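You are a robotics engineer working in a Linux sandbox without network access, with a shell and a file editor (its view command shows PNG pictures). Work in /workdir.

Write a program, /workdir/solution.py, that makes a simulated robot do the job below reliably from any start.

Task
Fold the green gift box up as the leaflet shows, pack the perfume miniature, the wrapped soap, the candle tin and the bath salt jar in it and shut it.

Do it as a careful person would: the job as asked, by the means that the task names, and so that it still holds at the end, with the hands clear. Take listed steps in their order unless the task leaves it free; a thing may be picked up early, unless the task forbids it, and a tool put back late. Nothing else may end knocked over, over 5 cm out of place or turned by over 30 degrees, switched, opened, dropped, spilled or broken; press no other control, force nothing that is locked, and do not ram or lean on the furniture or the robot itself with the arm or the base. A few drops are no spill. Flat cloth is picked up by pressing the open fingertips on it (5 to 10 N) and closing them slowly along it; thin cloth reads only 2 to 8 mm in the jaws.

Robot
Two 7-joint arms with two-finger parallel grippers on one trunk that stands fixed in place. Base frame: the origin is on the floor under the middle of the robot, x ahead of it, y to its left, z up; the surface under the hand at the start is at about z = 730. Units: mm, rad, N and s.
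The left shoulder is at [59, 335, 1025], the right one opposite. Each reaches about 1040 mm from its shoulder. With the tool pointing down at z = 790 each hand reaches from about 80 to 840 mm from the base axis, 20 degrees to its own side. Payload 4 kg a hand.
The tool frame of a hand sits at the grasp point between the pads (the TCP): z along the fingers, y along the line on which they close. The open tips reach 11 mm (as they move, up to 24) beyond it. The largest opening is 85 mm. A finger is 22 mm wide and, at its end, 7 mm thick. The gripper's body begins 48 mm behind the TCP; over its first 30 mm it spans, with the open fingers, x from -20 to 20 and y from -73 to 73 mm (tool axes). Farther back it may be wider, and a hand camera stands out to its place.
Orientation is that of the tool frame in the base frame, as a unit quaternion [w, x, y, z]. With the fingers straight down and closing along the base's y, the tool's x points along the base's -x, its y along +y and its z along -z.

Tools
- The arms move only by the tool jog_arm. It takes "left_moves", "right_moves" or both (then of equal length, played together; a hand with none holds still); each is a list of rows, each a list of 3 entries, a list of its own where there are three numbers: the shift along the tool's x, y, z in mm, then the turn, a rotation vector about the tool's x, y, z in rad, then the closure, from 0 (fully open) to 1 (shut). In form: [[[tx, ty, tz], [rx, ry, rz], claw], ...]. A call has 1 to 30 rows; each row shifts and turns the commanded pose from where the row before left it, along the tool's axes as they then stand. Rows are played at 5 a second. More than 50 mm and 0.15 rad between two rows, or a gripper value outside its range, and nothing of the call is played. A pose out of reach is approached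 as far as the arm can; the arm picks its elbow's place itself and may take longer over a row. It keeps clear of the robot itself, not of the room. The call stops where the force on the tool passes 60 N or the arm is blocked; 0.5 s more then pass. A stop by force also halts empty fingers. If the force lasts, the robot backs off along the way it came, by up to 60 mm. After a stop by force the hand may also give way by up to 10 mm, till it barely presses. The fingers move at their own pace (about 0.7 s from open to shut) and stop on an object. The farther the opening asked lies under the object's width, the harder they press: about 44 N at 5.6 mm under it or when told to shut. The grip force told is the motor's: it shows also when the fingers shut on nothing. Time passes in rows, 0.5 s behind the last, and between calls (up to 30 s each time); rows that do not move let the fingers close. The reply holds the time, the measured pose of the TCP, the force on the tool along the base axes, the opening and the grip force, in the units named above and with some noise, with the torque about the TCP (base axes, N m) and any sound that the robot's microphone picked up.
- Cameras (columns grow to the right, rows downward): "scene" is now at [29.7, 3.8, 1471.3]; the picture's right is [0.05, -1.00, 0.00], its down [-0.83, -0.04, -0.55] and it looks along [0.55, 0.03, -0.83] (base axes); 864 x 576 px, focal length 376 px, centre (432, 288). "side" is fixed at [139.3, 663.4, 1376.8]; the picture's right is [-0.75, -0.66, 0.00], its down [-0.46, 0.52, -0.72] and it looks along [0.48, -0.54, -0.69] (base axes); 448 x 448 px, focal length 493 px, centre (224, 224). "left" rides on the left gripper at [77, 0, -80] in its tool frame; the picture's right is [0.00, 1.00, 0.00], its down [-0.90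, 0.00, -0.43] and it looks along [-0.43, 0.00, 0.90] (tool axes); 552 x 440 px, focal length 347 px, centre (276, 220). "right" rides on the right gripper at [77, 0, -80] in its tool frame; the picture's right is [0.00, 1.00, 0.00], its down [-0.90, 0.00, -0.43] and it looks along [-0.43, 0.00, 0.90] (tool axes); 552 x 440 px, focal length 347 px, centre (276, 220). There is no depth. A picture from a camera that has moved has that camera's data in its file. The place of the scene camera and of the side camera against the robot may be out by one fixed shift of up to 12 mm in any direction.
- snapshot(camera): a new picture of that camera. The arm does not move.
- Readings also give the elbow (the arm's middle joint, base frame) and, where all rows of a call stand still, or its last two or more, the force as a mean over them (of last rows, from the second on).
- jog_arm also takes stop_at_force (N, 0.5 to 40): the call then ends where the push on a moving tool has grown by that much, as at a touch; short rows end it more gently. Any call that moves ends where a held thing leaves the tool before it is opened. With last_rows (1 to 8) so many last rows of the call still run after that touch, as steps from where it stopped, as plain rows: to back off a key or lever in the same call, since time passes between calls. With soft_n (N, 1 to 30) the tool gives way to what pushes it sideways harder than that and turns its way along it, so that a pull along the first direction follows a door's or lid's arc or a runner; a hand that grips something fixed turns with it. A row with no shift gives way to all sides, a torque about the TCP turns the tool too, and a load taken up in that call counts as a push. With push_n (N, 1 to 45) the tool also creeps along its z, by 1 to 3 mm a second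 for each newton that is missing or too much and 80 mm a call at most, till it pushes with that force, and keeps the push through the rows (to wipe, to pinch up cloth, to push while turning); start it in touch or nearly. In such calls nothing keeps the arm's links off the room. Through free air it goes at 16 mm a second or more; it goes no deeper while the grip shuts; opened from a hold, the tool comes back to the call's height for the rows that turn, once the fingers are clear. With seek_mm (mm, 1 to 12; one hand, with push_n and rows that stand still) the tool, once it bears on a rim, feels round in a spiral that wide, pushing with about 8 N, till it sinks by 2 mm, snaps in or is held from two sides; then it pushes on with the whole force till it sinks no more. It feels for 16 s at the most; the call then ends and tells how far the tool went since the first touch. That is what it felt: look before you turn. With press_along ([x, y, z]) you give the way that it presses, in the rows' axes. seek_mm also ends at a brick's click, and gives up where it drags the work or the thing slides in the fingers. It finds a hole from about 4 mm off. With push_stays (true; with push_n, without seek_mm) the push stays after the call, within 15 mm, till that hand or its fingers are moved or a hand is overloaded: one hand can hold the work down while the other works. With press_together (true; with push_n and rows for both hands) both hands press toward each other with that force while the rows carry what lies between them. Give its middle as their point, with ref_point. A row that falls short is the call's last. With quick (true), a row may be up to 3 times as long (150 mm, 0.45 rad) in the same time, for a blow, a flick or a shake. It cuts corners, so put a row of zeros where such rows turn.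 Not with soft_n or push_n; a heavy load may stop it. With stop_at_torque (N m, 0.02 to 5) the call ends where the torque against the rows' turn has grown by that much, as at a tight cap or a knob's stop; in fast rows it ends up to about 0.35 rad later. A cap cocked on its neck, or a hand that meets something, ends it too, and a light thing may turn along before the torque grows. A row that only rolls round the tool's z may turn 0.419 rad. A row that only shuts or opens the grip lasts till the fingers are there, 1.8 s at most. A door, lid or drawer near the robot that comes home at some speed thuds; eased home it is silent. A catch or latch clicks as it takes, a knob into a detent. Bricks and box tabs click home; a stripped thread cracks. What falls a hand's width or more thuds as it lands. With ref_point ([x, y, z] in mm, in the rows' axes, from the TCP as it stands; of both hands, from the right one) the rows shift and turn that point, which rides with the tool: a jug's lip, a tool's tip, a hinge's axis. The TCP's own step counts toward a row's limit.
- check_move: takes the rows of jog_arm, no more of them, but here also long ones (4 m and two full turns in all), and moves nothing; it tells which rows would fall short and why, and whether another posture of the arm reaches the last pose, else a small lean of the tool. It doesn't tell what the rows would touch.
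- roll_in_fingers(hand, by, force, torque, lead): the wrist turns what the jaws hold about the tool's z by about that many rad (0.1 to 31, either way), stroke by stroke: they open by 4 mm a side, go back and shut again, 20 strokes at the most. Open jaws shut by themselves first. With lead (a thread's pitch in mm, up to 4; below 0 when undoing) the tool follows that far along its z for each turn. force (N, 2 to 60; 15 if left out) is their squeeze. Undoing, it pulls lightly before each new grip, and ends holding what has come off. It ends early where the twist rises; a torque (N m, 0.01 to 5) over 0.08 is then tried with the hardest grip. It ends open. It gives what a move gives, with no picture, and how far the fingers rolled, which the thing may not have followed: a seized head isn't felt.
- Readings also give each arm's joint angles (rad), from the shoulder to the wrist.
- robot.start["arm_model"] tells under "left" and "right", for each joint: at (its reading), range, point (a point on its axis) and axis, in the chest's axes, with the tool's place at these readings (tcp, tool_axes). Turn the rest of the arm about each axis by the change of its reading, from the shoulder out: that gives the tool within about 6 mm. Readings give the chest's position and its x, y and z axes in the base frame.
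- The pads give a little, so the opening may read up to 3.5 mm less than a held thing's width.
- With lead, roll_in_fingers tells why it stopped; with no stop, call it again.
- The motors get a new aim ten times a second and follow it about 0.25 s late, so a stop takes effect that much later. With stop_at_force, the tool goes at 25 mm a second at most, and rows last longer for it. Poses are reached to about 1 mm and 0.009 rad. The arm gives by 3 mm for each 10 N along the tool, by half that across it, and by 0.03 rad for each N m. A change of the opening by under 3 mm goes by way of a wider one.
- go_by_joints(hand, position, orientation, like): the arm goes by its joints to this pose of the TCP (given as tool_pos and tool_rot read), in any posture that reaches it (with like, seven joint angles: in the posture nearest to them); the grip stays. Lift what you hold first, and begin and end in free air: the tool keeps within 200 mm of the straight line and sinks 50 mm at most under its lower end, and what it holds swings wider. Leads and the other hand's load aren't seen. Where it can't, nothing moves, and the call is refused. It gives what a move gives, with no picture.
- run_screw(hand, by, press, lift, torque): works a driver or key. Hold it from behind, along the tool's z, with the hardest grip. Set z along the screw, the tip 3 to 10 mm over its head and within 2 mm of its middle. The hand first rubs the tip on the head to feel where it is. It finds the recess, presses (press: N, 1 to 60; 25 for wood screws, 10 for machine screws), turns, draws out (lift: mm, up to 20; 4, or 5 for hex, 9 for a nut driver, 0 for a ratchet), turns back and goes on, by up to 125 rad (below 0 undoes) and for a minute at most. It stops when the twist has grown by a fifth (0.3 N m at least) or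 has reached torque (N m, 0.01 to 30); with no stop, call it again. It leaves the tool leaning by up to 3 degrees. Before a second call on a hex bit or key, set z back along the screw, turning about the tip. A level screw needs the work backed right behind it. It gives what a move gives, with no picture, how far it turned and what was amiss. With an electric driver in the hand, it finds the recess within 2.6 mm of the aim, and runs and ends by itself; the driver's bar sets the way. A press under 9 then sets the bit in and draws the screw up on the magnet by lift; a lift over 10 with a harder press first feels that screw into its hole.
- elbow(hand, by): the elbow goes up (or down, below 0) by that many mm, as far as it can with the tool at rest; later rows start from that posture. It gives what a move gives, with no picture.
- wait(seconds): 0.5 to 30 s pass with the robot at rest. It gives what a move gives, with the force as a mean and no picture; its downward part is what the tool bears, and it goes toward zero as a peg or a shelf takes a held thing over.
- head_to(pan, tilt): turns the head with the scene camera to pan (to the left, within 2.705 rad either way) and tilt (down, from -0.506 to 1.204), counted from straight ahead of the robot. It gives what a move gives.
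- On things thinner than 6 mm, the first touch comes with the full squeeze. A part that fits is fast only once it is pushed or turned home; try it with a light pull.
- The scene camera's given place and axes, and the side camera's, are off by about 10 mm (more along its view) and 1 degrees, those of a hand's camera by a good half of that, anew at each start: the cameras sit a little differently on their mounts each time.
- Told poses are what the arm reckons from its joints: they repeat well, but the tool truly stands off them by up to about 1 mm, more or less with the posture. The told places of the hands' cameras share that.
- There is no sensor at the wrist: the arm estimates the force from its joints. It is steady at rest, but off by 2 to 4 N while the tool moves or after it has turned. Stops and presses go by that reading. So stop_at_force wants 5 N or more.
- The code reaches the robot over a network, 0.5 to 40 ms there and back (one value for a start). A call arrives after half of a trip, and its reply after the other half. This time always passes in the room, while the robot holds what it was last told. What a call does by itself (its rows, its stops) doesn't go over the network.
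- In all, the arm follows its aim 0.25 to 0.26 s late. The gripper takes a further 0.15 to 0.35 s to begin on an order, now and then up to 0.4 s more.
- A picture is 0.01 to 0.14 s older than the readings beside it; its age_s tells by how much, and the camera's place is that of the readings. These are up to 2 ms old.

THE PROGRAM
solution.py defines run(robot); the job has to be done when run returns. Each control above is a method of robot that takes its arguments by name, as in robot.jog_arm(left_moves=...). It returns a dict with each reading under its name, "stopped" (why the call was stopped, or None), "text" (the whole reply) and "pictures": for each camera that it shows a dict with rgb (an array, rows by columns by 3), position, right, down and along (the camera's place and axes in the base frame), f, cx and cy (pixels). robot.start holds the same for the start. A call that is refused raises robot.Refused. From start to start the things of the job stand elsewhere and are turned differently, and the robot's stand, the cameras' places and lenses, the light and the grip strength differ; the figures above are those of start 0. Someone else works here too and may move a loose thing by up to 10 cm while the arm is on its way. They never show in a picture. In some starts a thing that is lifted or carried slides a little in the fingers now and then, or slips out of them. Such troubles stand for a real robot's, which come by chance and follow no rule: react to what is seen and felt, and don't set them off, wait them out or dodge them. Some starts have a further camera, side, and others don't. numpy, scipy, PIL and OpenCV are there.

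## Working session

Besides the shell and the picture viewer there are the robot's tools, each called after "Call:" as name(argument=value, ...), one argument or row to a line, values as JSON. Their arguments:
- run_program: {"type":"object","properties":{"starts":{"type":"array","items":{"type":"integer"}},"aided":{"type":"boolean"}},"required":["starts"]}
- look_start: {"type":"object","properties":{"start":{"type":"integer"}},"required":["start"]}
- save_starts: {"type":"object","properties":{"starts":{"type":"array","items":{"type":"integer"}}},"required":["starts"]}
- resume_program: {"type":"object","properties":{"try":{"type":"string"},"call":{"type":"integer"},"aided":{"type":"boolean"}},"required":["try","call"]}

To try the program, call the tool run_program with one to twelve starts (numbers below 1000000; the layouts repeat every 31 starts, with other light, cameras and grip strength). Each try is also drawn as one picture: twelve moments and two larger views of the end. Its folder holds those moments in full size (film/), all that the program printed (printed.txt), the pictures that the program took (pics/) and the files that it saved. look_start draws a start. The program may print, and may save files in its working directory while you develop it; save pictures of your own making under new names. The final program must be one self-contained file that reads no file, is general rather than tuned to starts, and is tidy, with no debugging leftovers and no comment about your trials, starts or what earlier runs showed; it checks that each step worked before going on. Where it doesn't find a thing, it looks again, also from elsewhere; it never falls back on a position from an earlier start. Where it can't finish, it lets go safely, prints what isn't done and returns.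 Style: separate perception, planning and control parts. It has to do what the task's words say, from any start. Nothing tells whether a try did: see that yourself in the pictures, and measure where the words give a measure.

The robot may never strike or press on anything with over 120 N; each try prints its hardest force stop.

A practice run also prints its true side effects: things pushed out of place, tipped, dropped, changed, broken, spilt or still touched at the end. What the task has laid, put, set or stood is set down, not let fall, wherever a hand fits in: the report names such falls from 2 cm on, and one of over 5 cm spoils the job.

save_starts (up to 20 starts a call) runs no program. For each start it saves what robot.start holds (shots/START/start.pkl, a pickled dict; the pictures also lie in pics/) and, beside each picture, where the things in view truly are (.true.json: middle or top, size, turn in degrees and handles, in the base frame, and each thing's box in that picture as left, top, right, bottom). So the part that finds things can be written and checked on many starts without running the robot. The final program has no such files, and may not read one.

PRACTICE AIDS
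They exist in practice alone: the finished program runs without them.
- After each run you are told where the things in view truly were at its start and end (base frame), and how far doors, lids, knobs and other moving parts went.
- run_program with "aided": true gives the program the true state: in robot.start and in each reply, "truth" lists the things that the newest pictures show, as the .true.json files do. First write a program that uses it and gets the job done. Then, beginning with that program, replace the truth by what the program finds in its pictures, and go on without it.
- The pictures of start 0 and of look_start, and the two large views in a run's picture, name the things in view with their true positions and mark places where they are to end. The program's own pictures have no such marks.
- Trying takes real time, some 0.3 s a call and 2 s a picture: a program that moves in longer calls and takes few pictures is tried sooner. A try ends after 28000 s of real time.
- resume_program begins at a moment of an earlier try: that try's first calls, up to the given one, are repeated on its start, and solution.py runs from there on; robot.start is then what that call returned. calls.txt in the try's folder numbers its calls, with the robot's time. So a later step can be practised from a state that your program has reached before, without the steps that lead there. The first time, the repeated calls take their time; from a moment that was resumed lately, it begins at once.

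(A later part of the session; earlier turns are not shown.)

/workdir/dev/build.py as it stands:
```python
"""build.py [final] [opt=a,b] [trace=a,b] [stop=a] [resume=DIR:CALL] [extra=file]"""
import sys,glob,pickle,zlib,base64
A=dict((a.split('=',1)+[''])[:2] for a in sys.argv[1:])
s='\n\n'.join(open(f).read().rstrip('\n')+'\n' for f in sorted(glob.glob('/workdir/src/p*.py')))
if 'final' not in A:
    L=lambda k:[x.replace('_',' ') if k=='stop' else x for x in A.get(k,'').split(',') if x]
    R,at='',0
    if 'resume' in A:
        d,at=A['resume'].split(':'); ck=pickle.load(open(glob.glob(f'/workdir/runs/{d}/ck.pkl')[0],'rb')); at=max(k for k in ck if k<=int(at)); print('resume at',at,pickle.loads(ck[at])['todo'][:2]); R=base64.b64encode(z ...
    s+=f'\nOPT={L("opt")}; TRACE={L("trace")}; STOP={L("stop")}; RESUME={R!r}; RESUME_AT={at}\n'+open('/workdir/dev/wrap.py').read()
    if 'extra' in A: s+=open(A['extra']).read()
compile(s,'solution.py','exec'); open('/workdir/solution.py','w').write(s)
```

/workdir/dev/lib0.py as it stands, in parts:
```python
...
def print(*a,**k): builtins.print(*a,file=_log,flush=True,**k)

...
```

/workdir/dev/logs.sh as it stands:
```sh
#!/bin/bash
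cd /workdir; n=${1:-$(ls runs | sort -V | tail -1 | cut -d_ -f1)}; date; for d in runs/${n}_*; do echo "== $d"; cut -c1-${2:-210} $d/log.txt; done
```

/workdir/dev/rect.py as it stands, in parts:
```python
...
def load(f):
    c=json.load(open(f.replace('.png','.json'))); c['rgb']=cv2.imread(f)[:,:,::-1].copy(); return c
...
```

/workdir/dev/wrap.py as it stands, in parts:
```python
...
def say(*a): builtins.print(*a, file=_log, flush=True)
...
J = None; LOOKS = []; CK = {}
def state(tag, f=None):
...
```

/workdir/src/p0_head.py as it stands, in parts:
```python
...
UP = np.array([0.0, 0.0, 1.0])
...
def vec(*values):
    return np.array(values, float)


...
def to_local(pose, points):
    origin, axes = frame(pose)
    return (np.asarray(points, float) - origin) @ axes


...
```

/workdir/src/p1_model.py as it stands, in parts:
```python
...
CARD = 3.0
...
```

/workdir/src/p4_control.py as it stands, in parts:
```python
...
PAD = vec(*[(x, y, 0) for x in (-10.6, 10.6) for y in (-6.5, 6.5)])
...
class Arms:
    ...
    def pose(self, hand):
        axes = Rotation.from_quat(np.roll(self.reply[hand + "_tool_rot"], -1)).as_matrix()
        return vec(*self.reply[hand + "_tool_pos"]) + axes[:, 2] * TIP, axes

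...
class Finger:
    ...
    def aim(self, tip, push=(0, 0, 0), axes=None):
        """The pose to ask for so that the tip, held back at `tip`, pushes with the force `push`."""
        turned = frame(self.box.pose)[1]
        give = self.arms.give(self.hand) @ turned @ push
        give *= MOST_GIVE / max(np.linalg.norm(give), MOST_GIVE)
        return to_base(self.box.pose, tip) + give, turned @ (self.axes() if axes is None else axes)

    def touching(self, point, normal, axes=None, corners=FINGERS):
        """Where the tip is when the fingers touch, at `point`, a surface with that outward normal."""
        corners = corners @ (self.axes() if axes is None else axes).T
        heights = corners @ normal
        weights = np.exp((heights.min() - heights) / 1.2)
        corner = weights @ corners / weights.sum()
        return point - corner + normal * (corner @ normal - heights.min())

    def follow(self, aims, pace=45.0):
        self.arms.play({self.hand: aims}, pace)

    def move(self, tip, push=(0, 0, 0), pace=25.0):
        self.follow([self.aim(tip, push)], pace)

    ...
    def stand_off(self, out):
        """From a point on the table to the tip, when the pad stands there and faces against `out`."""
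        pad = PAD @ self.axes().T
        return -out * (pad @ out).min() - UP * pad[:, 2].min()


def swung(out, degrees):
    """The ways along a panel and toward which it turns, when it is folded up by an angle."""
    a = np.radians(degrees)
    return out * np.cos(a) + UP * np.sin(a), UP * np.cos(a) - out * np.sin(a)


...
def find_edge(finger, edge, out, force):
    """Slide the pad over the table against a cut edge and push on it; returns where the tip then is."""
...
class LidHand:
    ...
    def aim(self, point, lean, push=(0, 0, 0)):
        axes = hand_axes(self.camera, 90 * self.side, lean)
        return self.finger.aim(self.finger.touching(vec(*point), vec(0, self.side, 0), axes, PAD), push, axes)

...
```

```bash
cd /workdir; grep -l "lift_chain\|arc" runs/0[012]*/log.txt 2>/dev/null | head -20; for f in $(grep -l "b45" runs/*/log.txt); do echo $f; cut -c1-170 $f | sed 's/Ls=.*Rbe=[0-9-]*//' ; done | head -40
cat > dev/x1.py <<'E'
def lift_edge(finger, hinge, out, length, force, lead, rows):
    force=12
    pivot = find_edge(finger, hinge + out * length, out, force) - out * length + UP * 0.5; state('edge')
    aims = []
    for angle in np.linspace(0, 61, rows + 1)[1:]:
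        along, ahead = swung(out, angle)
        tip = pivot + along * length + ahead * lead * np.interp(angle, [0, 14, 25, 60], [0, 0.7, 0.9, 0.4])
        aims.append(finger.aim(tip, -along * force * np.interp(angle, [25, 60], [1, 0.8])))
    for k in range(0,rows,3):
        finger.follow(aims[k:k+3]); state('arc')
def roll_wall(finger):
    out = vec(0, -1, 0); J.focus|={'left side','right side','left front ear'}
    for y, z in ((-108, 68), (-98, 66), (-88, 65), (-78, 64)):
        finger.follow([finger.aim(vec(0, y, z) + finger.stand_off(out))]); state('up')
    aims=[]
    for angle in np.arange(35, 181, 5.0):
        along, ahead = swung(out, 90 + angle)
        pivot = vec(0, -76.5, 39.5) + 7 * swung(out, 90 + angle / 2)[0]
        aims.append(finger.aim(finger.touching(pivot + along * 28 - ahead * CARD / 2, -ahead, corners=PAD), ahead * 6))
    for k in range(0,30,3):
        finger.follow(aims[k:k+3]); state('b%d'%(45+5*k)); say('      box',to_local(J.box.pose,(*J.robot.pose()[:2],0))[:2])
    finger.move(vec(0, -36, 14), pace=6); state('off')
TRIES=1
E
python3 dev/build.py opt=trueangles,truepose,wait,ck trace=pinch_wall,hold_down resume=044_start1:143 extra=dev/x1.py stop=left_wing
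```

```text
runs/008_start25/log.txt
runs/009_start25/log.txt
runs/010_start25/log.txt
runs/012_start25/log.txt
runs/013_start25/log.txt
runs/014_start25/log.txt
runs/015_start22/log.txt
runs/017_start22/log.txt
runs/022_start22/log.txt
runs/025_start22/log.txt
runs/027_start22/log.txt
runs/028_start22/log.txt
runs/029_start22/log.txt
runs/022_start22/log.txt
ear      t209 box 409,171,731 -77 t0  WT=1 |l -18.2,37.7,6.7 F-1,-3,30 |r -72.0,-56.8,15.9 F-1,2,-2 
rest     t212 box 409,171,731 -77 t0  WT=1 |l -18.1,37.8,6.7 F-2,-2,30 |r -85.5,-103.0,11.4 F-1,1,-1 
in       t220 box 409,171,731 -76 t0  |l -18.2,37.9,6.7 F-1,-2,29 |r -0.8,-168.3,0.2 F-2,-6,3 
arc      t224 box 409,171,731 -76 t0  FW=52 WT=11 IW=10 |l -18.3,38.3,6.7 F-2,-1,29 |r -0.7,-125.1,67.2 F-1,-3,0 
up       t226 box 409,171,731 -76 t0  FW=86 WT=6 IW=5 |l -18.3,38.3,6.7 F-1,-1,28 |r -0.4,-88.6,64.4 F-2,-0,-0 
b45      t227 box 409,171,731 -76 t0  FW=92 WT=28 IW=12 |l -18.1,38.3,6.7 F-1,-1,28 |r -1.1,-66.2,64.7 F-2,-5,-1 
b60      t228 box 409,171,731 -76 t0  FW=92 WT=43 IW=12 |l -18.0,38.3,6.7 F-0,-1,28 |r -1.3,-60.6,59.2 F-3,-2,1 
b75      t229 box 409,171,731 -76 t0  FW=92 WT=57 IW=12 |l -18.0,38.3,6.7 F-0,-1,28 |r -1.3,-56.6,52.6 F-2,-2,2 
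b90      t230 box 409,171,731 -76 t0  FW=92 WT=69 IW=15 |l -18.0,38.4,6.7 F-1,-1,28 |r -1.6,-45.0,45.9 F-2,-2,3 
b105     t231 box 409,171,731 -76 t0  FW=92 WT=69 IW=20 |l -18.1,38.5,6.8 F-1,0,27 |r -2.7,-35.9,42.8 F-1,-6,10 
b120     t232 box 409,171,731 -76 t0  FW=92 WT=66 IW=30 |l -18.0,38.5,6.8 F-1,2,32 |r -3.1,-35.0,40.5 F-0,-2,15 
b135     t234 box 409,171,731 -76 t0  FW=91 WT=53 IW=60 |l -18.0,38.5,6.8 F-0,-0,27 |r -3.4,-36.5,35.1 F-0,1,18 
b150     t235 box 409,171,731 -76 t0  FW=87 WT=85 IW=56 |l -18.2,38.5,6.8 F-2,0,30 |r -1.6,-41.8,22.7 F-1,3,7 
b165     t236 box 409,171,731 -76 t0  FW=88 WT=91 IW=68 |l -18.1,38.4,6.7 F-1,-1,29 |r -1.5,-48.1,16.2 F-4,7,1 
b180     t237 box 409,171,731 -76 t0  FW=88 WT=91 IW=68 |l -18.1,38.3,6.7 F-0,-1,29 |r -1.5,-48.7,16.2 F-4,14,0 
push     t238 box 409,171,731 -76 t0  FW=88 WT=91 IW=69 |l -18.0,37.9,6.7 F-0,-2,30 |r -1.4,-49.2,16.3 F-5,17,1 
push     t239 box 408,170,731 -76 t0  FW=88 WT=90 IW=69 |l -17.8,37.0,6.8 F-1,-3,28 |r -1.1,-50.3,16.3 F-5,18,3 
push     t240 box 407,170,731 -76 t0  FW=88 WT=90 IW=71 |l -17.9,35.6,6.7 F-0,-5,31 |r -1.1,-51.9,16.3 F-3,20,3 
off      t242 box 407,170,731 -76 t0  FW=87 WT=89 IW=61 |l -17.8,35.6,7.0 F-1,1,29 |r -1.6,-44.0,14.1 F-1,-9,1 
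resume at 143 ['front wall', 'tabs']
```

Call:
resume_program(
  try="044_start1",
  call=143,
  aided=true,
)

```text
start 1: the program ran to its end; ended at 249 s after 39 calls; force stops 0; side effects: none; picture: runs/045_start1/film.png
truly, at the start (base frame, mm): green gift box middle [487.0, 192.0, 731.0], turned 47.0 degrees; perfume miniature middle [560.0, -215.0, 749.0], turned 176.0 degrees; green gift box inside top [486.0, 193.0, 733.0], turned 47.0 degrees; wrapped soap middle [477.0, -208.0, 749.0], turned 180.0 degrees; candle tin middle [568.0, -115.0, 750.0], turned 176.0 degrees; bath salt jar middle [484.0, -109.0, 751.0], turned 176.0 degrees; goods board middle [522.0, -164.0, 734.0], turned 176.0 degrees; green gift box back wall middle [418.0, 257.0, 731.0], turned to -0.0 degrees (shut 90.0, open 0.0); green gift box right side middle [567.0, 276.0, 731.0], turned to 0.0 degrees (shut 90.0, open 0.0); green gift box right back ear middle [497.0, 341.0, 731.0], turned to 0.0 degrees (shut 90.0, open 0.0); green gift box front wall middle [557.0, 126.0, 731.0], turned to -0.0 degrees (shut 90.0, open 0.0); green gift box lid middle [352.0, 319.0, 731.0], turned to 0.0 degrees (shut 90.0, open 0.0); green gift box right front ear middle [637.0, 210.0, 731.0], turned to 0.0 degrees (shut 90.0, open 0.0); green gift box left side middle [408.0, 108.0, 731.0], turned to 0.0 degrees (shut 90.0, open 0.0); green gift box right lid wing middle [423.0, 398.0, 731.0], turned to 0.0 degrees (shut 90.0, open 0.0); green gift box left back ear middle [339.0, 173.0, 731.0], turned to 0.0 degrees (shut 90.0, open 0.0)
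truly, at the end (base frame, mm): green gift box middle [486.0, 192.0, 731.0], turned 46.0 degrees; perfume miniature middle [560.0, -215.0, 749.0], turned 176.0 degrees; green gift box inside top [484.0, 193.0, 733.0], turned 46.0 degrees; wrapped soap middle [477.0, -208.0, 749.0], turned 180.0 degrees; candle tin middle [568.0, -115.0, 750.0], turned 176.0 degrees; bath salt jar middle [484.0, -109.0, 751.0], turned 176.0 degrees; green gift box right back ear middle [488.0, 299.0, 754.0], turned to 91.9 degrees (shut 90.0, open 0.0); green gift box left front ear middle [489.0, 83.0, 753.0], turned to 79.5 degrees (shut 90.0, open 0.0); green gift box back wall middle [416.0, 258.0, 732.0], turned to 0.1 degrees (shut 90.0, open 0.0); green gift box left back ear middle [381.0, 185.0, 753.0], turned to 95.4 degrees (shut 90.0, open 0.0); green gift box front wall middle [555.0, 126.0, 732.0], turned to 0.7 degrees (shut 90.0, open 0.0); green gift box right front ear middle [596.0, 194.0, 755.0], turned to 77.5 degrees (shut 90.0, open 0.0); green gift box right side middle [555.0, 264.0, 750.0], turned to 78.6 degrees (shut 90.0, open 0.0); green gift box left side middle [418.0, 120.0, 751.0], turned to 82.5 degrees (shut 90.0, open 0.0); green gift box wall top middle [571.0, 110.0, 732.0], turned to -0.1 degrees (shut 90.0, open 0.0); green gift box inner wall middle [587.0, 95.0, 732.0], turned to 0.0 degrees (shut 90.0, open 0.0)
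truly, parts that move: green gift box back wall turns from 90 (shut) to 0 (open) degrees: -0 at the start, -0 to 0.2 on the way, 0.1 at the end; green gift box right side turns from 90 (shut) to 0 (open) degrees: 0 at the start, 0 to 160.4 on the way, 78.6 at the end; green gift box right back ear turns from 90 (shut) to 0 (open) degrees: 0 at the start, -77.9 to 159.5 on the way, 91.9 at the end; green gift box front wall turns from 90 (shut) to 0 (open) degrees: -0 at the start, -0 to 10.3 on the way, 0.7 at the end; green gift box lid turns from 90 (shut) to 0 (open) degrees: 0 at the start, 0 to 0 on the way, -0 at the end; green gift box right front ear turns from 90 (shut) to 0 (open) degrees: 0 at the start, -78 to 146.9 on the way, 77.5 at the end; green gift box left side turns from 90 (shut) to 0 (open) degrees: 0 at the start, 0 to 159.9 on the way, 82.5 at the end; green gift box right lid wing turns from 90 (shut) to 0 (open) degrees: 0 at the start, 0 to 0 on the way, 0 at the end
```

```bash
cd /workdir; dev/logs.sh
```

```text
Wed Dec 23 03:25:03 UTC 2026
== runs/045_start1
  wait       t211 Ls82 Rs79 Lfe80 Rfe78 Lbe95 Rbe92 |l 81.1,101.6,105.5 F-0,-0,-1 |r -4.1,-10.8,104.7 F-1,1,0
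@144
#144 t211 FRONT WALL cost 0.6 box [487, 191, 46]: r [0, -180] cam-90 lean14@-180; l [0, 35] cam90 lean27@45
  hold_down  t220 FW0 WT-0 IW-0 |l 0.3,34.1,6.1 F-1,-0,-24 |r -0.2,-179.3,17.9 F1,-0,-1
  edge       t224 FW-0 WT-0 IW-0 |l 0.5,34.3,6.1 F-1,-1,-25 |r -0.0,-168.9,0.7 F-0,12,-2
  arc        t225 FW5 WT5 IW4 |l 0.4,35.4,6.2 F-0,-3,-26 |r -0.7,-166.3,14.8 F-0,11,0
  arc        t226 FW10 WT10 IW9 |l 0.4,35.7,6.2 F-0,-3,-26 |r -0.8,-161.6,28.0 F-1,10,-0
  arc        t227 FW1 WT-0 IW0 |l 0.4,35.8,6.3 F-1,-3,-26 |r -1.9,-140.6,37.5 F0,-4,1
  arc        t228 FW1 WT-0 IW0 |l 0.4,35.7,6.2 F-0,-3,-26 |r -1.8,-138.4,48.3 F-1,-0,1
  arc        t229 FW1 WT-0 IW0 |l 0.4,35.7,6.2 F-0,-3,-26 |r -2.4,-130.2,57.9 F-0,-0,-0
  arc        t230 FW1 WT-0 IW0 |l 0.4,35.7,6.2 F-0,-3,-26 |r -2.3,-120.6,65.4 F-1,0,0
  up         t231 Ls82 Rs79 Lfe80 FW1 WT-0 IW0 |l 0.4,35.7,6.2 F-0,-3,-26 |r 0.1,-118.9,69.4 F-0,0,0
  up         t232 Ls82 Rs79 Lfe80 FW1 WT-0 IW0 |l 0.4,35.7,6.2 F-0,-3,-26 |r 0.2,-109.1,67.5 F-0,0,0
  up         t233 Ls82 Rs79 Lfe80 FW1 WT-0 IW0 |l 0.4,35.7,6.2 F-0,-3,-26 |r -0.0,-98.9,66.5 F0,0,0
  up         t234 Ls82 Rs79 Lfe80 FW1 WT-0 IW0 |l 0.4,35.7,6.2 F-0,-3,-26 |r -0.2,-88.6,65.8 F0,-0,-0
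  b45        t235 Ls82 Rs79 Lfe80 FW1 WT-0 IW0 |l 0.4,35.7,6.3 F-0,-3,-26 |r 3.5,-60.3,64.3 F-0,-1,0
      box [0.  1.5]
  b60        t236 Ls82 Rs79 Lfe80 FW1 WT-0 IW0 |l 0.4,35.7,6.2 F-1,-3,-26 |r 3.6,-56.8,58.1 F-0,0,-0
      box [0.  1.5]
  b75        t237 Ls82 Rs79 Lfe80 FW1 WT-0 IW0 |l 0.4,35.7,6.2 F-1,-3,-26 |r 3.4,-54.6,49.7 F-0,0,1
      box [0.  1.5]
  b90        t238 Ls82 Rs79 Lfe80 FW1 WT-0 IW0 |l 0.4,35.6,6.3 F-0,-3,-26 |r 3.4,-43.5,42.5 F0,0,-1
      box [0.  1.5]
  b105       t239 Ls82 Rs79 Lfe80 FW1 WT-0 IW0 |l 0.4,35.6,6.3 F-0,-3,-26 |r 3.5,-34.6,34.3 F-0,-0,0
      box [0.  1.5]
  b120       t241 Ls82 Rs79 Lfe80 FW1 WT-0 IW0 |l 0.4,35.6,6.3 F-0,-3,-26 |r 3.8,-38.5,27.0 F-1,0,1
      box [0.  1.5]
  b135       t242 Ls82 Rs79 Lfe80 FW1 WT-0 IW0 |l 0.4,35.6,6.3 F-0,-3,-26 |r 2.9,-43.0,20.8 F0,-0,0
      box [0.  1.5]
  b150       t243 Ls82 Rs79 Lfe80 FW1 WT-0 IW0 |l 0.4,35.6,6.3 F-0,-3,-26 |r 2.9,-49.4,16.1 F-1,0,1
      box [0.  1.5]
  b165       t244 Ls82 Rs79 Lfe80 FW1 WT-0 IW0 |l 0.4,35.6,6.3 F-0,-3,-26 |r 1.3,-57.1,12.7 F-0,1,0
      box [0.  1.5]
  b180       t245 Ls82 Rs79 Lfe80 FW1 WT-0 IW0 |l 0.4,35.6,6.3 F-0,-3,-26 |r 0.1,-64.1,11.3 F-1,0,1
      box [0.  1.5]
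  off        t247 Ls82 Rs79 Lfe80 FW1 WT-0 IW0 |l 0.4,35.6,6.3 F-0,-3,-26 |r -0.0,-36.3,14.2 F0,0,-0
  look2 srl  err [0.2 0.4 0.4] FW87/1 WT88/-0 IW60/0 0.2s
  !! #182 t249 the front wall stands at 1 degrees, the wall top stands at -0 degrees, the inner wall stands at 0 degrees
  trouble    t249 Ls82 Rs79 Lfe80 FW1 WT-0 IW0 |l 0.6,33.9,106.2 F-1,-0,-2 |r -1.0,-38.6,104.7 F1,1,-0
END #182 t249 real 115 cpu 5 Ls82 Rs79 Lfe80 Rfe78 Lbe95 Rbe92 todo ['front wall', 'tabs', 'left wing']
```

```bash
cd /workdir; python3 - <<'E'
import pickle
for s in (1,3,21):
    L=pickle.load(open(f'runs/044_start{s}/looks.pkl','rb'))
    print(s,' '.join('%s:%.0f/%.0f'%(''.join(w[0] for w in l['step'].split())+('*' if l['moved'] else ''),l['angles'].get('left side',-1),l['angles'].get('right side',-1)) for l in L[:22]))
E
for r in 021 022 023 024; do grep -h -E "^(rest|held|ready|ear|in  )" runs/${r}_*/log.txt | cut -c1-100; done
```

```text
1 rs:0/0 rs:0/0 rs*:0/90 ls:0/90 ls:0/90 ls*:90/90 rfe:90/90 rfe:90/90 rfe*:90/84 lfe:90/84 lfe:90/84 lfe*:83/84 lbe:83/84 lbe:83/84 lbe*:82/84 rbe:82/84 rbe:82/84 rbe*:82/79 fw:82/79 fw:82/79 fw*:82/79 fw*:82/79
3 ls:0/0 ls:0/0 ls*:89/0 rs:89/0 rs:89/0 rs*:89/91 lbe:89/91 lbe:89/91 lbe*:83/91 lfe:83/91 lfe:83/91 lfe*:84/91 rfe:84/91 rfe:84/91 rfe*:84/85 rbe:84/85 rbe:84/85 rbe*:84/82 rbe:84/82 rbe:84/90 fw:84/90 fw:84/90
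21 rs:0/0 rs:0/0 rs*:0/91 ls:0/91 ls:0/91 ls*:89/91 rfe:89/91 rfe:89/91 rfe*:89/85 lbe:89/85 lbe:89/90 lbe*:82/90 lfe:82/90 lfe:82/90 lfe*:82/90 rbe:82/90 rbe:82/90 rbe*:82/84 fw:82/84 fw:82/84 fw*:82/84 fw*:82/84
held     t109 box 400,163,731 -74 t0 Ls=79 Rs=159 Lfe=-29 Rfe=-74 Lbe=-29 Rbe=-74 WT=1 |l -7.2,3.8,7
rest     t110 box 400,163,731 -74 t0 Ls=79 Rs=93 Lfe=-29 Rfe=-40 Lbe=-29 Rbe=-40 WT=1 |l -7.2,3.8,7.
held     t129 box 399,164,731 -74 t0 Ls=160 Rs=93 Lfe=-78 Rfe=-40 Lbe=-78 Rbe=-40 WT=1 |l -82.0,0.1,
rest     t131 box 399,164,731 -74 t0 Ls=93 Rs=93 Lfe=-42 Rfe=-40 Lbe=-42 Rbe=-40 WT=1 |l -126.3,-0.1
ear      t145 box 399,163,731 -75 t0 Ls=88 Rs=92 Lfe=-42 Rfe=-40 Lbe=156 Rbe=-40 WT=1 |l -72.1,55.7,
rest     t147 box 399,163,731 -75 t0 Ls=87 Rs=92 Rfe=-40 Lbe=78 Rbe=-40 WT=1 |l -86.6,102.3,10.2 F-1
ear      t159 box 398,162,731 -75 t0 Ls=87 Rs=87 Lfe=-42 Rfe=-40 Lbe=78 Rbe=151 |l -42.3,39.9,7.1 F0
rest     t161 box 398,162,731 -75 t0 Ls=87 Rs=86 Lfe=-42 Lbe=78 Rbe=76 |l -42.3,39.9,7.1 F0,-2,21 |r
ear      t171 box 399,163,731 -75 t0 Ls=87 Rs=88 Lfe=-42 Rfe=152 Lbe=78 Rbe=76 WT=1 |l -42.9,40.4,7.
rest     t172 box 399,163,731 -75 t0 Ls=87 Rs=87 Lfe=-42 Rfe=79 Lbe=78 Rbe=76 WT=1 |l -42.9,40.4,7.1
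ear      t188 box 413,171,731 -77 t0 Ls=93 Lfe=95 Lbe=78 WT=1 Fl=1 |l -14.5,177.6,5.2 F-1,7,16 |r -7
rest     t189 box 412,171,732 -77 t0 Ls=92 Lfe=50 Lbe=78 WT=1 Fl=1 |l -14.7,177.0,5.1 F-1,7,16 |r -8
ready    t198 box 409,171,731 -77 t0 Ls=92 Rs=87 Lfe=50 Lbe=78 Rbe=75 WT=1 |l -20.1,50.0,6.7 F-0,-1,
ear      t209 box 409,171,731 -77 t0 Ls=85 Rs=87 Lfe=151 Lbe=78 Rbe=75 WT=1 |l -18.2,37.7,6.7 F-1,-3
rest     t212 box 409,171,731 -77 t0 Ls=84 Rs=87 Lfe=80 Lbe=78 Rbe=75 WT=1 |l -18.1,37.8,6.7 F-2,-2,
in       t220 box 409,171,731 -76 t0 Ls=84 Rs=87 Lfe=80 Rfe=79 Lbe=78 Rbe=75 |l -18.2,37.9,6.7 F-1,-
```

```bash
cd /workdir && ls && wc -l src/*.py dev/*.py && cat src/p0*.py src/p1*.py
```

```text
dev
pics
runs
shots
solution.py
src
start0
v
    81 src/p0_head.py
   153 src/p1_model.py
   324 src/p2_percept.py
   406 src/p3_plan.py
   355 src/p4_control.py
   286 src/p5_job.py
    12 dev/build.py
    16 dev/e1.py
    19 dev/e10.py
    21 dev/e11.py
    13 dev/e12.py
    19 dev/e13.py
    17 dev/e14.py
    35 dev/e15.py
    35 dev/e16.py
    17 dev/e17.py
    24 dev/e18.py
    33 dev/e19.py
    26 dev/e2.py
    13 dev/e20.py
    37 dev/e21.py
    26 dev/e22.py
    36 dev/e23.py
    46 dev/e24.py
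    46 dev/e25.py
    49 dev/e26.py
    42 dev/e27.py
     6 dev/e3.py
    24 dev/e4.py
    30 dev/e5.py
    13 dev/e6.py
    19 dev/e7.py
    18 dev/e8.py
    16 dev/e9.py
    26 dev/fitc.py
    25 dev/kin.py
    10 dev/lay.py
    95 dev/lib0.py
    13 dev/mont.py
     4 dev/mosaic.py
   144 dev/ops.py
    28 dev/pt.py
    17 dev/rect.py
    22 dev/t1.py
    11 dev/t2.py
    14 dev/t3.py
    22 dev/t4.py
    13 dev/t5.py
    15 dev/t6.py
    18 dev/t7.py
    15 dev/tops.py
   129 dev/wrap.py
    23 dev/x1.py
  2957 total
"""Fold the green gift box, pack the four goods in it and shut it.

Parts: model (the card blank and the goods), perception (cameras), planning (reach, clearance,
where to put the box and the hands), control (arm motions) and the job (steps and their checks).
Units are mm, N and degrees unless a name says otherwise.
"""
import itertools
from dataclasses import dataclass

import cv2
import numpy as np
from scipy.sparse import csr_matrix
from scipy.sparse.csgraph import dijkstra
from scipy.spatial import ConvexHull, cKDTree
from scipy.spatial.transform import Rotation

TABLE_Z = 730.0
HANDS = ("left", "right")
UP = np.array([0.0, 0.0, 1.0])


class Trouble(Exception):
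    """A step did not go as it should."""


def vec(*values):
    return np.array(values, float)


def unit(v):
    v = np.asarray(v, float)
    return v / np.maximum(np.linalg.norm(v, axis=-1, keepdims=True), 1e-9)


def turn(axis, degrees):
    return Rotation.from_rotvec(unit(axis) * np.radians(degrees)).as_matrix()


def heading(degrees):
    """Level unit vector at an angle from the x axis."""
    a = np.radians(degrees)
    return np.stack([np.cos(a), np.sin(a), np.zeros_like(a)], -1)


def bearing(v):
    v = np.asarray(v, float)
    return np.degrees(np.arctan2(v[..., 1], v[..., 0]))


def wrap(degrees, period=360.0):
    return (degrees + period / 2) % period - period / 2


def other(hand):
    return "right" if hand == "left" else "left"


def frame(pose):
    """Origin on the table and axes of a pose (x, y, yaw), or of an array of poses."""
    pose = np.asarray(pose, float)
    x, y = heading(pose[..., 2]), heading(pose[..., 2] + 90)
    origin = np.concatenate([pose[..., :2], np.full(pose.shape[:-1] + (1,), TABLE_Z)], -1)
    return origin, np.stack([x, y, np.broadcast_to(UP, x.shape)], -1)


def to_base(pose, points):
    origin, axes = frame(pose)
    return origin + np.asarray(points, float) @ axes.T


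def to_local(pose, points):
    origin, axes = frame(pose)
    return (np.asarray(points, float) - origin) @ axes


def hull_distance(outline, points):
    """How far the points lie outside the convex hull of the outline, seen from above."""
    planes = ConvexHull(outline[:, :2]).equations
    return (points[..., :2] @ planes[:, :2].T + planes[:, 2]).max(-1)


# ======================================================================================
# Model. Box frame: origin on the table under the floor's middle, +y toward the lid.
# ======================================================================================

CARD = 3.0


def _mirrored(half):
    return list(half) + [(-x, y) for x, y in reversed(half)]


def _panels():
    """name: (parent, point on the hinge, way from the hinge into the panel, flat outline)"""
    panels = {
        "floor": (None, None, None, _mirrored([(96.5, -76.5), (96.5, 76.5)])),
        "front wall": ("floor", (0, -76.5), (0, -1), _mirrored([(98, -114.5), (98, -76.5)])),
        "wall top": ("front wall", (0, -114.5), (0, -1), _mirrored([(98, -121.5), (98, -114.5)])),
        "inner wall": ("wall top", (0, -121.5), (0, -1), _mirrored(
            [(36, -158), (37, -161), (71, -161), (72, -158), (91, -158), (94, -121.5)])),
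        "back wall": ("floor", (0, 76.5), (0, 1), _mirrored([(96.5, 76.5), (96.5, 114.5)])),
        "lid": ("back wall", (0, 114.5), (0, 1), _mirrored([(92.7, 114.5), (92.7, 258.6)])),
        "flap": ("lid", (0, 257.7), (0, 1), _mirrored([(87.4, 257.7), (75.7, 288.1)])),
    }
    for name, s in (("left", -1), ("right", 1)):
        def sided(outline):
            return [(s * x, y) for x, y in outline]
        panels[name + " side"] = ("floor", (s * 96.5, 0), (s, 0), sided(
            [(96.5, -73.3), (134.8, -73.3), (134.8, 73.3), (96.5, 73.3)]))
        panels[name + " front ear"] = (name + " side", (0, -73.3), (0, -1), sided(
            [(99.3, -73.3), (99.3, -122.5), (123, -122.5), (132.9, -103), (132.9, -73.3)]))
        panels[name + " back ear"] = (name + " side", (0, 73.3), (0, 1), sided(
            [(99.3, 73.3), (132.9, 73.3), (132.9, 99.4), (123, 118.9), (99.3, 118.9)]))
        panels[name + " wing"] = ("lid", (s * 92, 0), (s, 0), sided(
            [(92, 120.8), (103.3, 125.6), (112.7, 136), (122.1, 154), (122.1, 240.1), (92, 251.9)]))
    return panels


PANELS = _panels()


def panel_frames(angles):
    """For each panel the turn and shift that take flat points (z from mid-card) to the box frame."""
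    frames = {}
    for name, (parent, hinge, way, _) in PANELS.items():
        if parent is None:
            frames[name] = np.eye(3), UP * CARD / 2
            continue
        rot, shift = frames[parent]
        fold = turn(np.cross(vec(*way, 0), UP), angles.get(name, 0.0))
        hinge = vec(*hinge, 0)
        frames[name] = rot @ fold, shift + rot @ (hinge - fold @ hinge)
    return frames


class Blank:
    """The flat card: which panel lies where, and points along the panels' edges."""

    NAMES = list(PANELS)
    CORNER, SCALE = vec(-140, -170), 2.0

    def __init__(self):
        self.map = np.full((940, 560), -1, np.int16)
        for index, name in enumerate(self.NAMES):
            outline = (np.array(PANELS[name][3]) - self.CORNER) * self.SCALE - 0.5
            cv2.fillPoly(self.map, [np.round(outline * 8).astype(np.int32)], index, shift=3)
        owner, points, normals = [], [], []
        for index, name in enumerate(self.NAMES):
            outline = np.array(PANELS[name][3], float)
            following = np.roll(outline, -1, 0)
            spin = np.sign(np.sum(outline[:, 0] * following[:, 1] - outline[:, 1] * following[:, 0]))
            for a, b in zip(outline, following):
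                length = np.linalg.norm(b - a)
                if length > 8:
                    for s in np.linspace(3, length - 3, int(length / 4)):
                        owner.append(index)
                        points.append([*(a + (b - a) * s / length), 0])
                        normals.append(spin * vec(b[1] - a[1], a[0] - b[0], 0) / length)
        self.owner, self.points, self.normals = np.array(owner), np.array(points), np.array(normals)
        self.is_cut = self.panel_at(self.points + self.normals * 0.9) < 0

    def panel_at(self, flat):
        col, row = np.floor((flat[..., :2] - self.CORNER) * self.SCALE).astype(int).T
        inside = (col >= 0) & (col < self.map.shape[1]) & (row >= 0) & (row < self.map.shape[0])
        return np.where(inside, self.map[row * inside, col * inside], -1)

    def placed(self, pose, angles):
        """Turns and shifts of all panels in the base frame, in the order of NAMES."""
        origin, axes = frame(pose)
        frames = panel_frames(angles)
        return (np.array([axes @ frames[n][0] for n in self.NAMES]),
                np.array([origin + axes @ frames[n][1] for n in self.NAMES]))

    def edges(self, pose, angles):
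        rots, shifts = self.placed(pose, angles)
        return np.einsum("nij,nj->ni", rots[self.owner], self.points) + shifts[self.owner]

    def first_hit(self, rots, shifts, eye, rays):
        """Distance along each ray to the nearest panel (inf where there is none)."""
        nearest = np.full(len(rays), np.inf)
        for index, (rot, shift) in enumerate(zip(rots, shifts)):
            start, way = (eye - shift) @ rot, rays @ rot
            slope = np.where(np.abs(way[:, 2]) < 1e-6, 1e-6, way[:, 2])
            for face in (-CARD / 2, CARD / 2):
                far = (face - start[2]) / slope
                hit = (far > 0) & (self.panel_at(start + way * far[:, None]) == index)
                nearest = np.where(hit, np.minimum(nearest, far), nearest)
        return nearest


BLANK = Blank()

# Colours as ((red - green) / red, (red - blue) / red) with the table taken as neutral.
CREAM, WOOD = (0.04, 0.125), (0.15, 0.31)


@dataclass(frozen=True)
class Good:
    """One thing to pack. Its frame lies under the middle of its label, +y along its length."""
    name: str
    size: tuple     # width, length and height of the body
    label: tuple    # width and length of the cream label on top
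    colour: tuple   # of the top round the label
    is_round: bool
    slot: tuple     # its place in the box


GOODS = (
    Good("perfume miniature", (40, 48, 22), (31, 27), (0.25, 0.71), False, (-42, 28)),
    Good("wrapped soap", (42, 62, 22), (32, 30), (0.29, 0.23), False, (42, 28)),
    Good("candle tin", (47, 47, 25), (40, 40), (0.0, 0.0), True, (-45, -27)),
    Good("bath salt jar", (41, 41, 26), (33, 33), (0.28, -0.3), True, (47, -27)),
)
BOARD = (170.0, 200.0, 8.0)
LEAFLET = (420.0, 193.0, 265.0)
LEAFLET_SLOPE = 0.7     # how far its face recedes for each mm of height
DRAWING_PITCH, DRAWING_ROWS = 136.0, (45.0, 117.0, 188.0)

TIP = 24.0      # shut fingertips beyond the grasp point
WRIST = 309.5   # wrist's middle behind the grasp point
CAMERA_PLACE, CAMERA_VIEW = vec(77, 0, -80 - TIP), vec(-0.43, 0, 0.9)     # from the shut fingertips


def hand_balls(opening=0.0):
    """Balls (x, y, z, radius) in the tool frame that wrap a hand up to its wrist."""
    balls = [(0, 0, -90, 42), (0, 0, -130, 44), (0, 0, -175, 46), (0, 0, -220, 46), (0, 0, -265, 46),
             (0, 0, -WRIST, 50), (-40, 0, -103, 21)]
    for s in (-1, 1):
        balls += [(0, s * (opening / 2 + 3), 14, 11), (0, s * (opening / 2 + 3), -3, 13),
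                  (0, s * (opening / 2 + 4), -24, 20), (0, s * (22 + opening / 4), -46, 22),
                  (0, s * (42 + opening / 8), -63, 22), (82, s * 24, -99, 23)]
    return np.array(balls, float)
```

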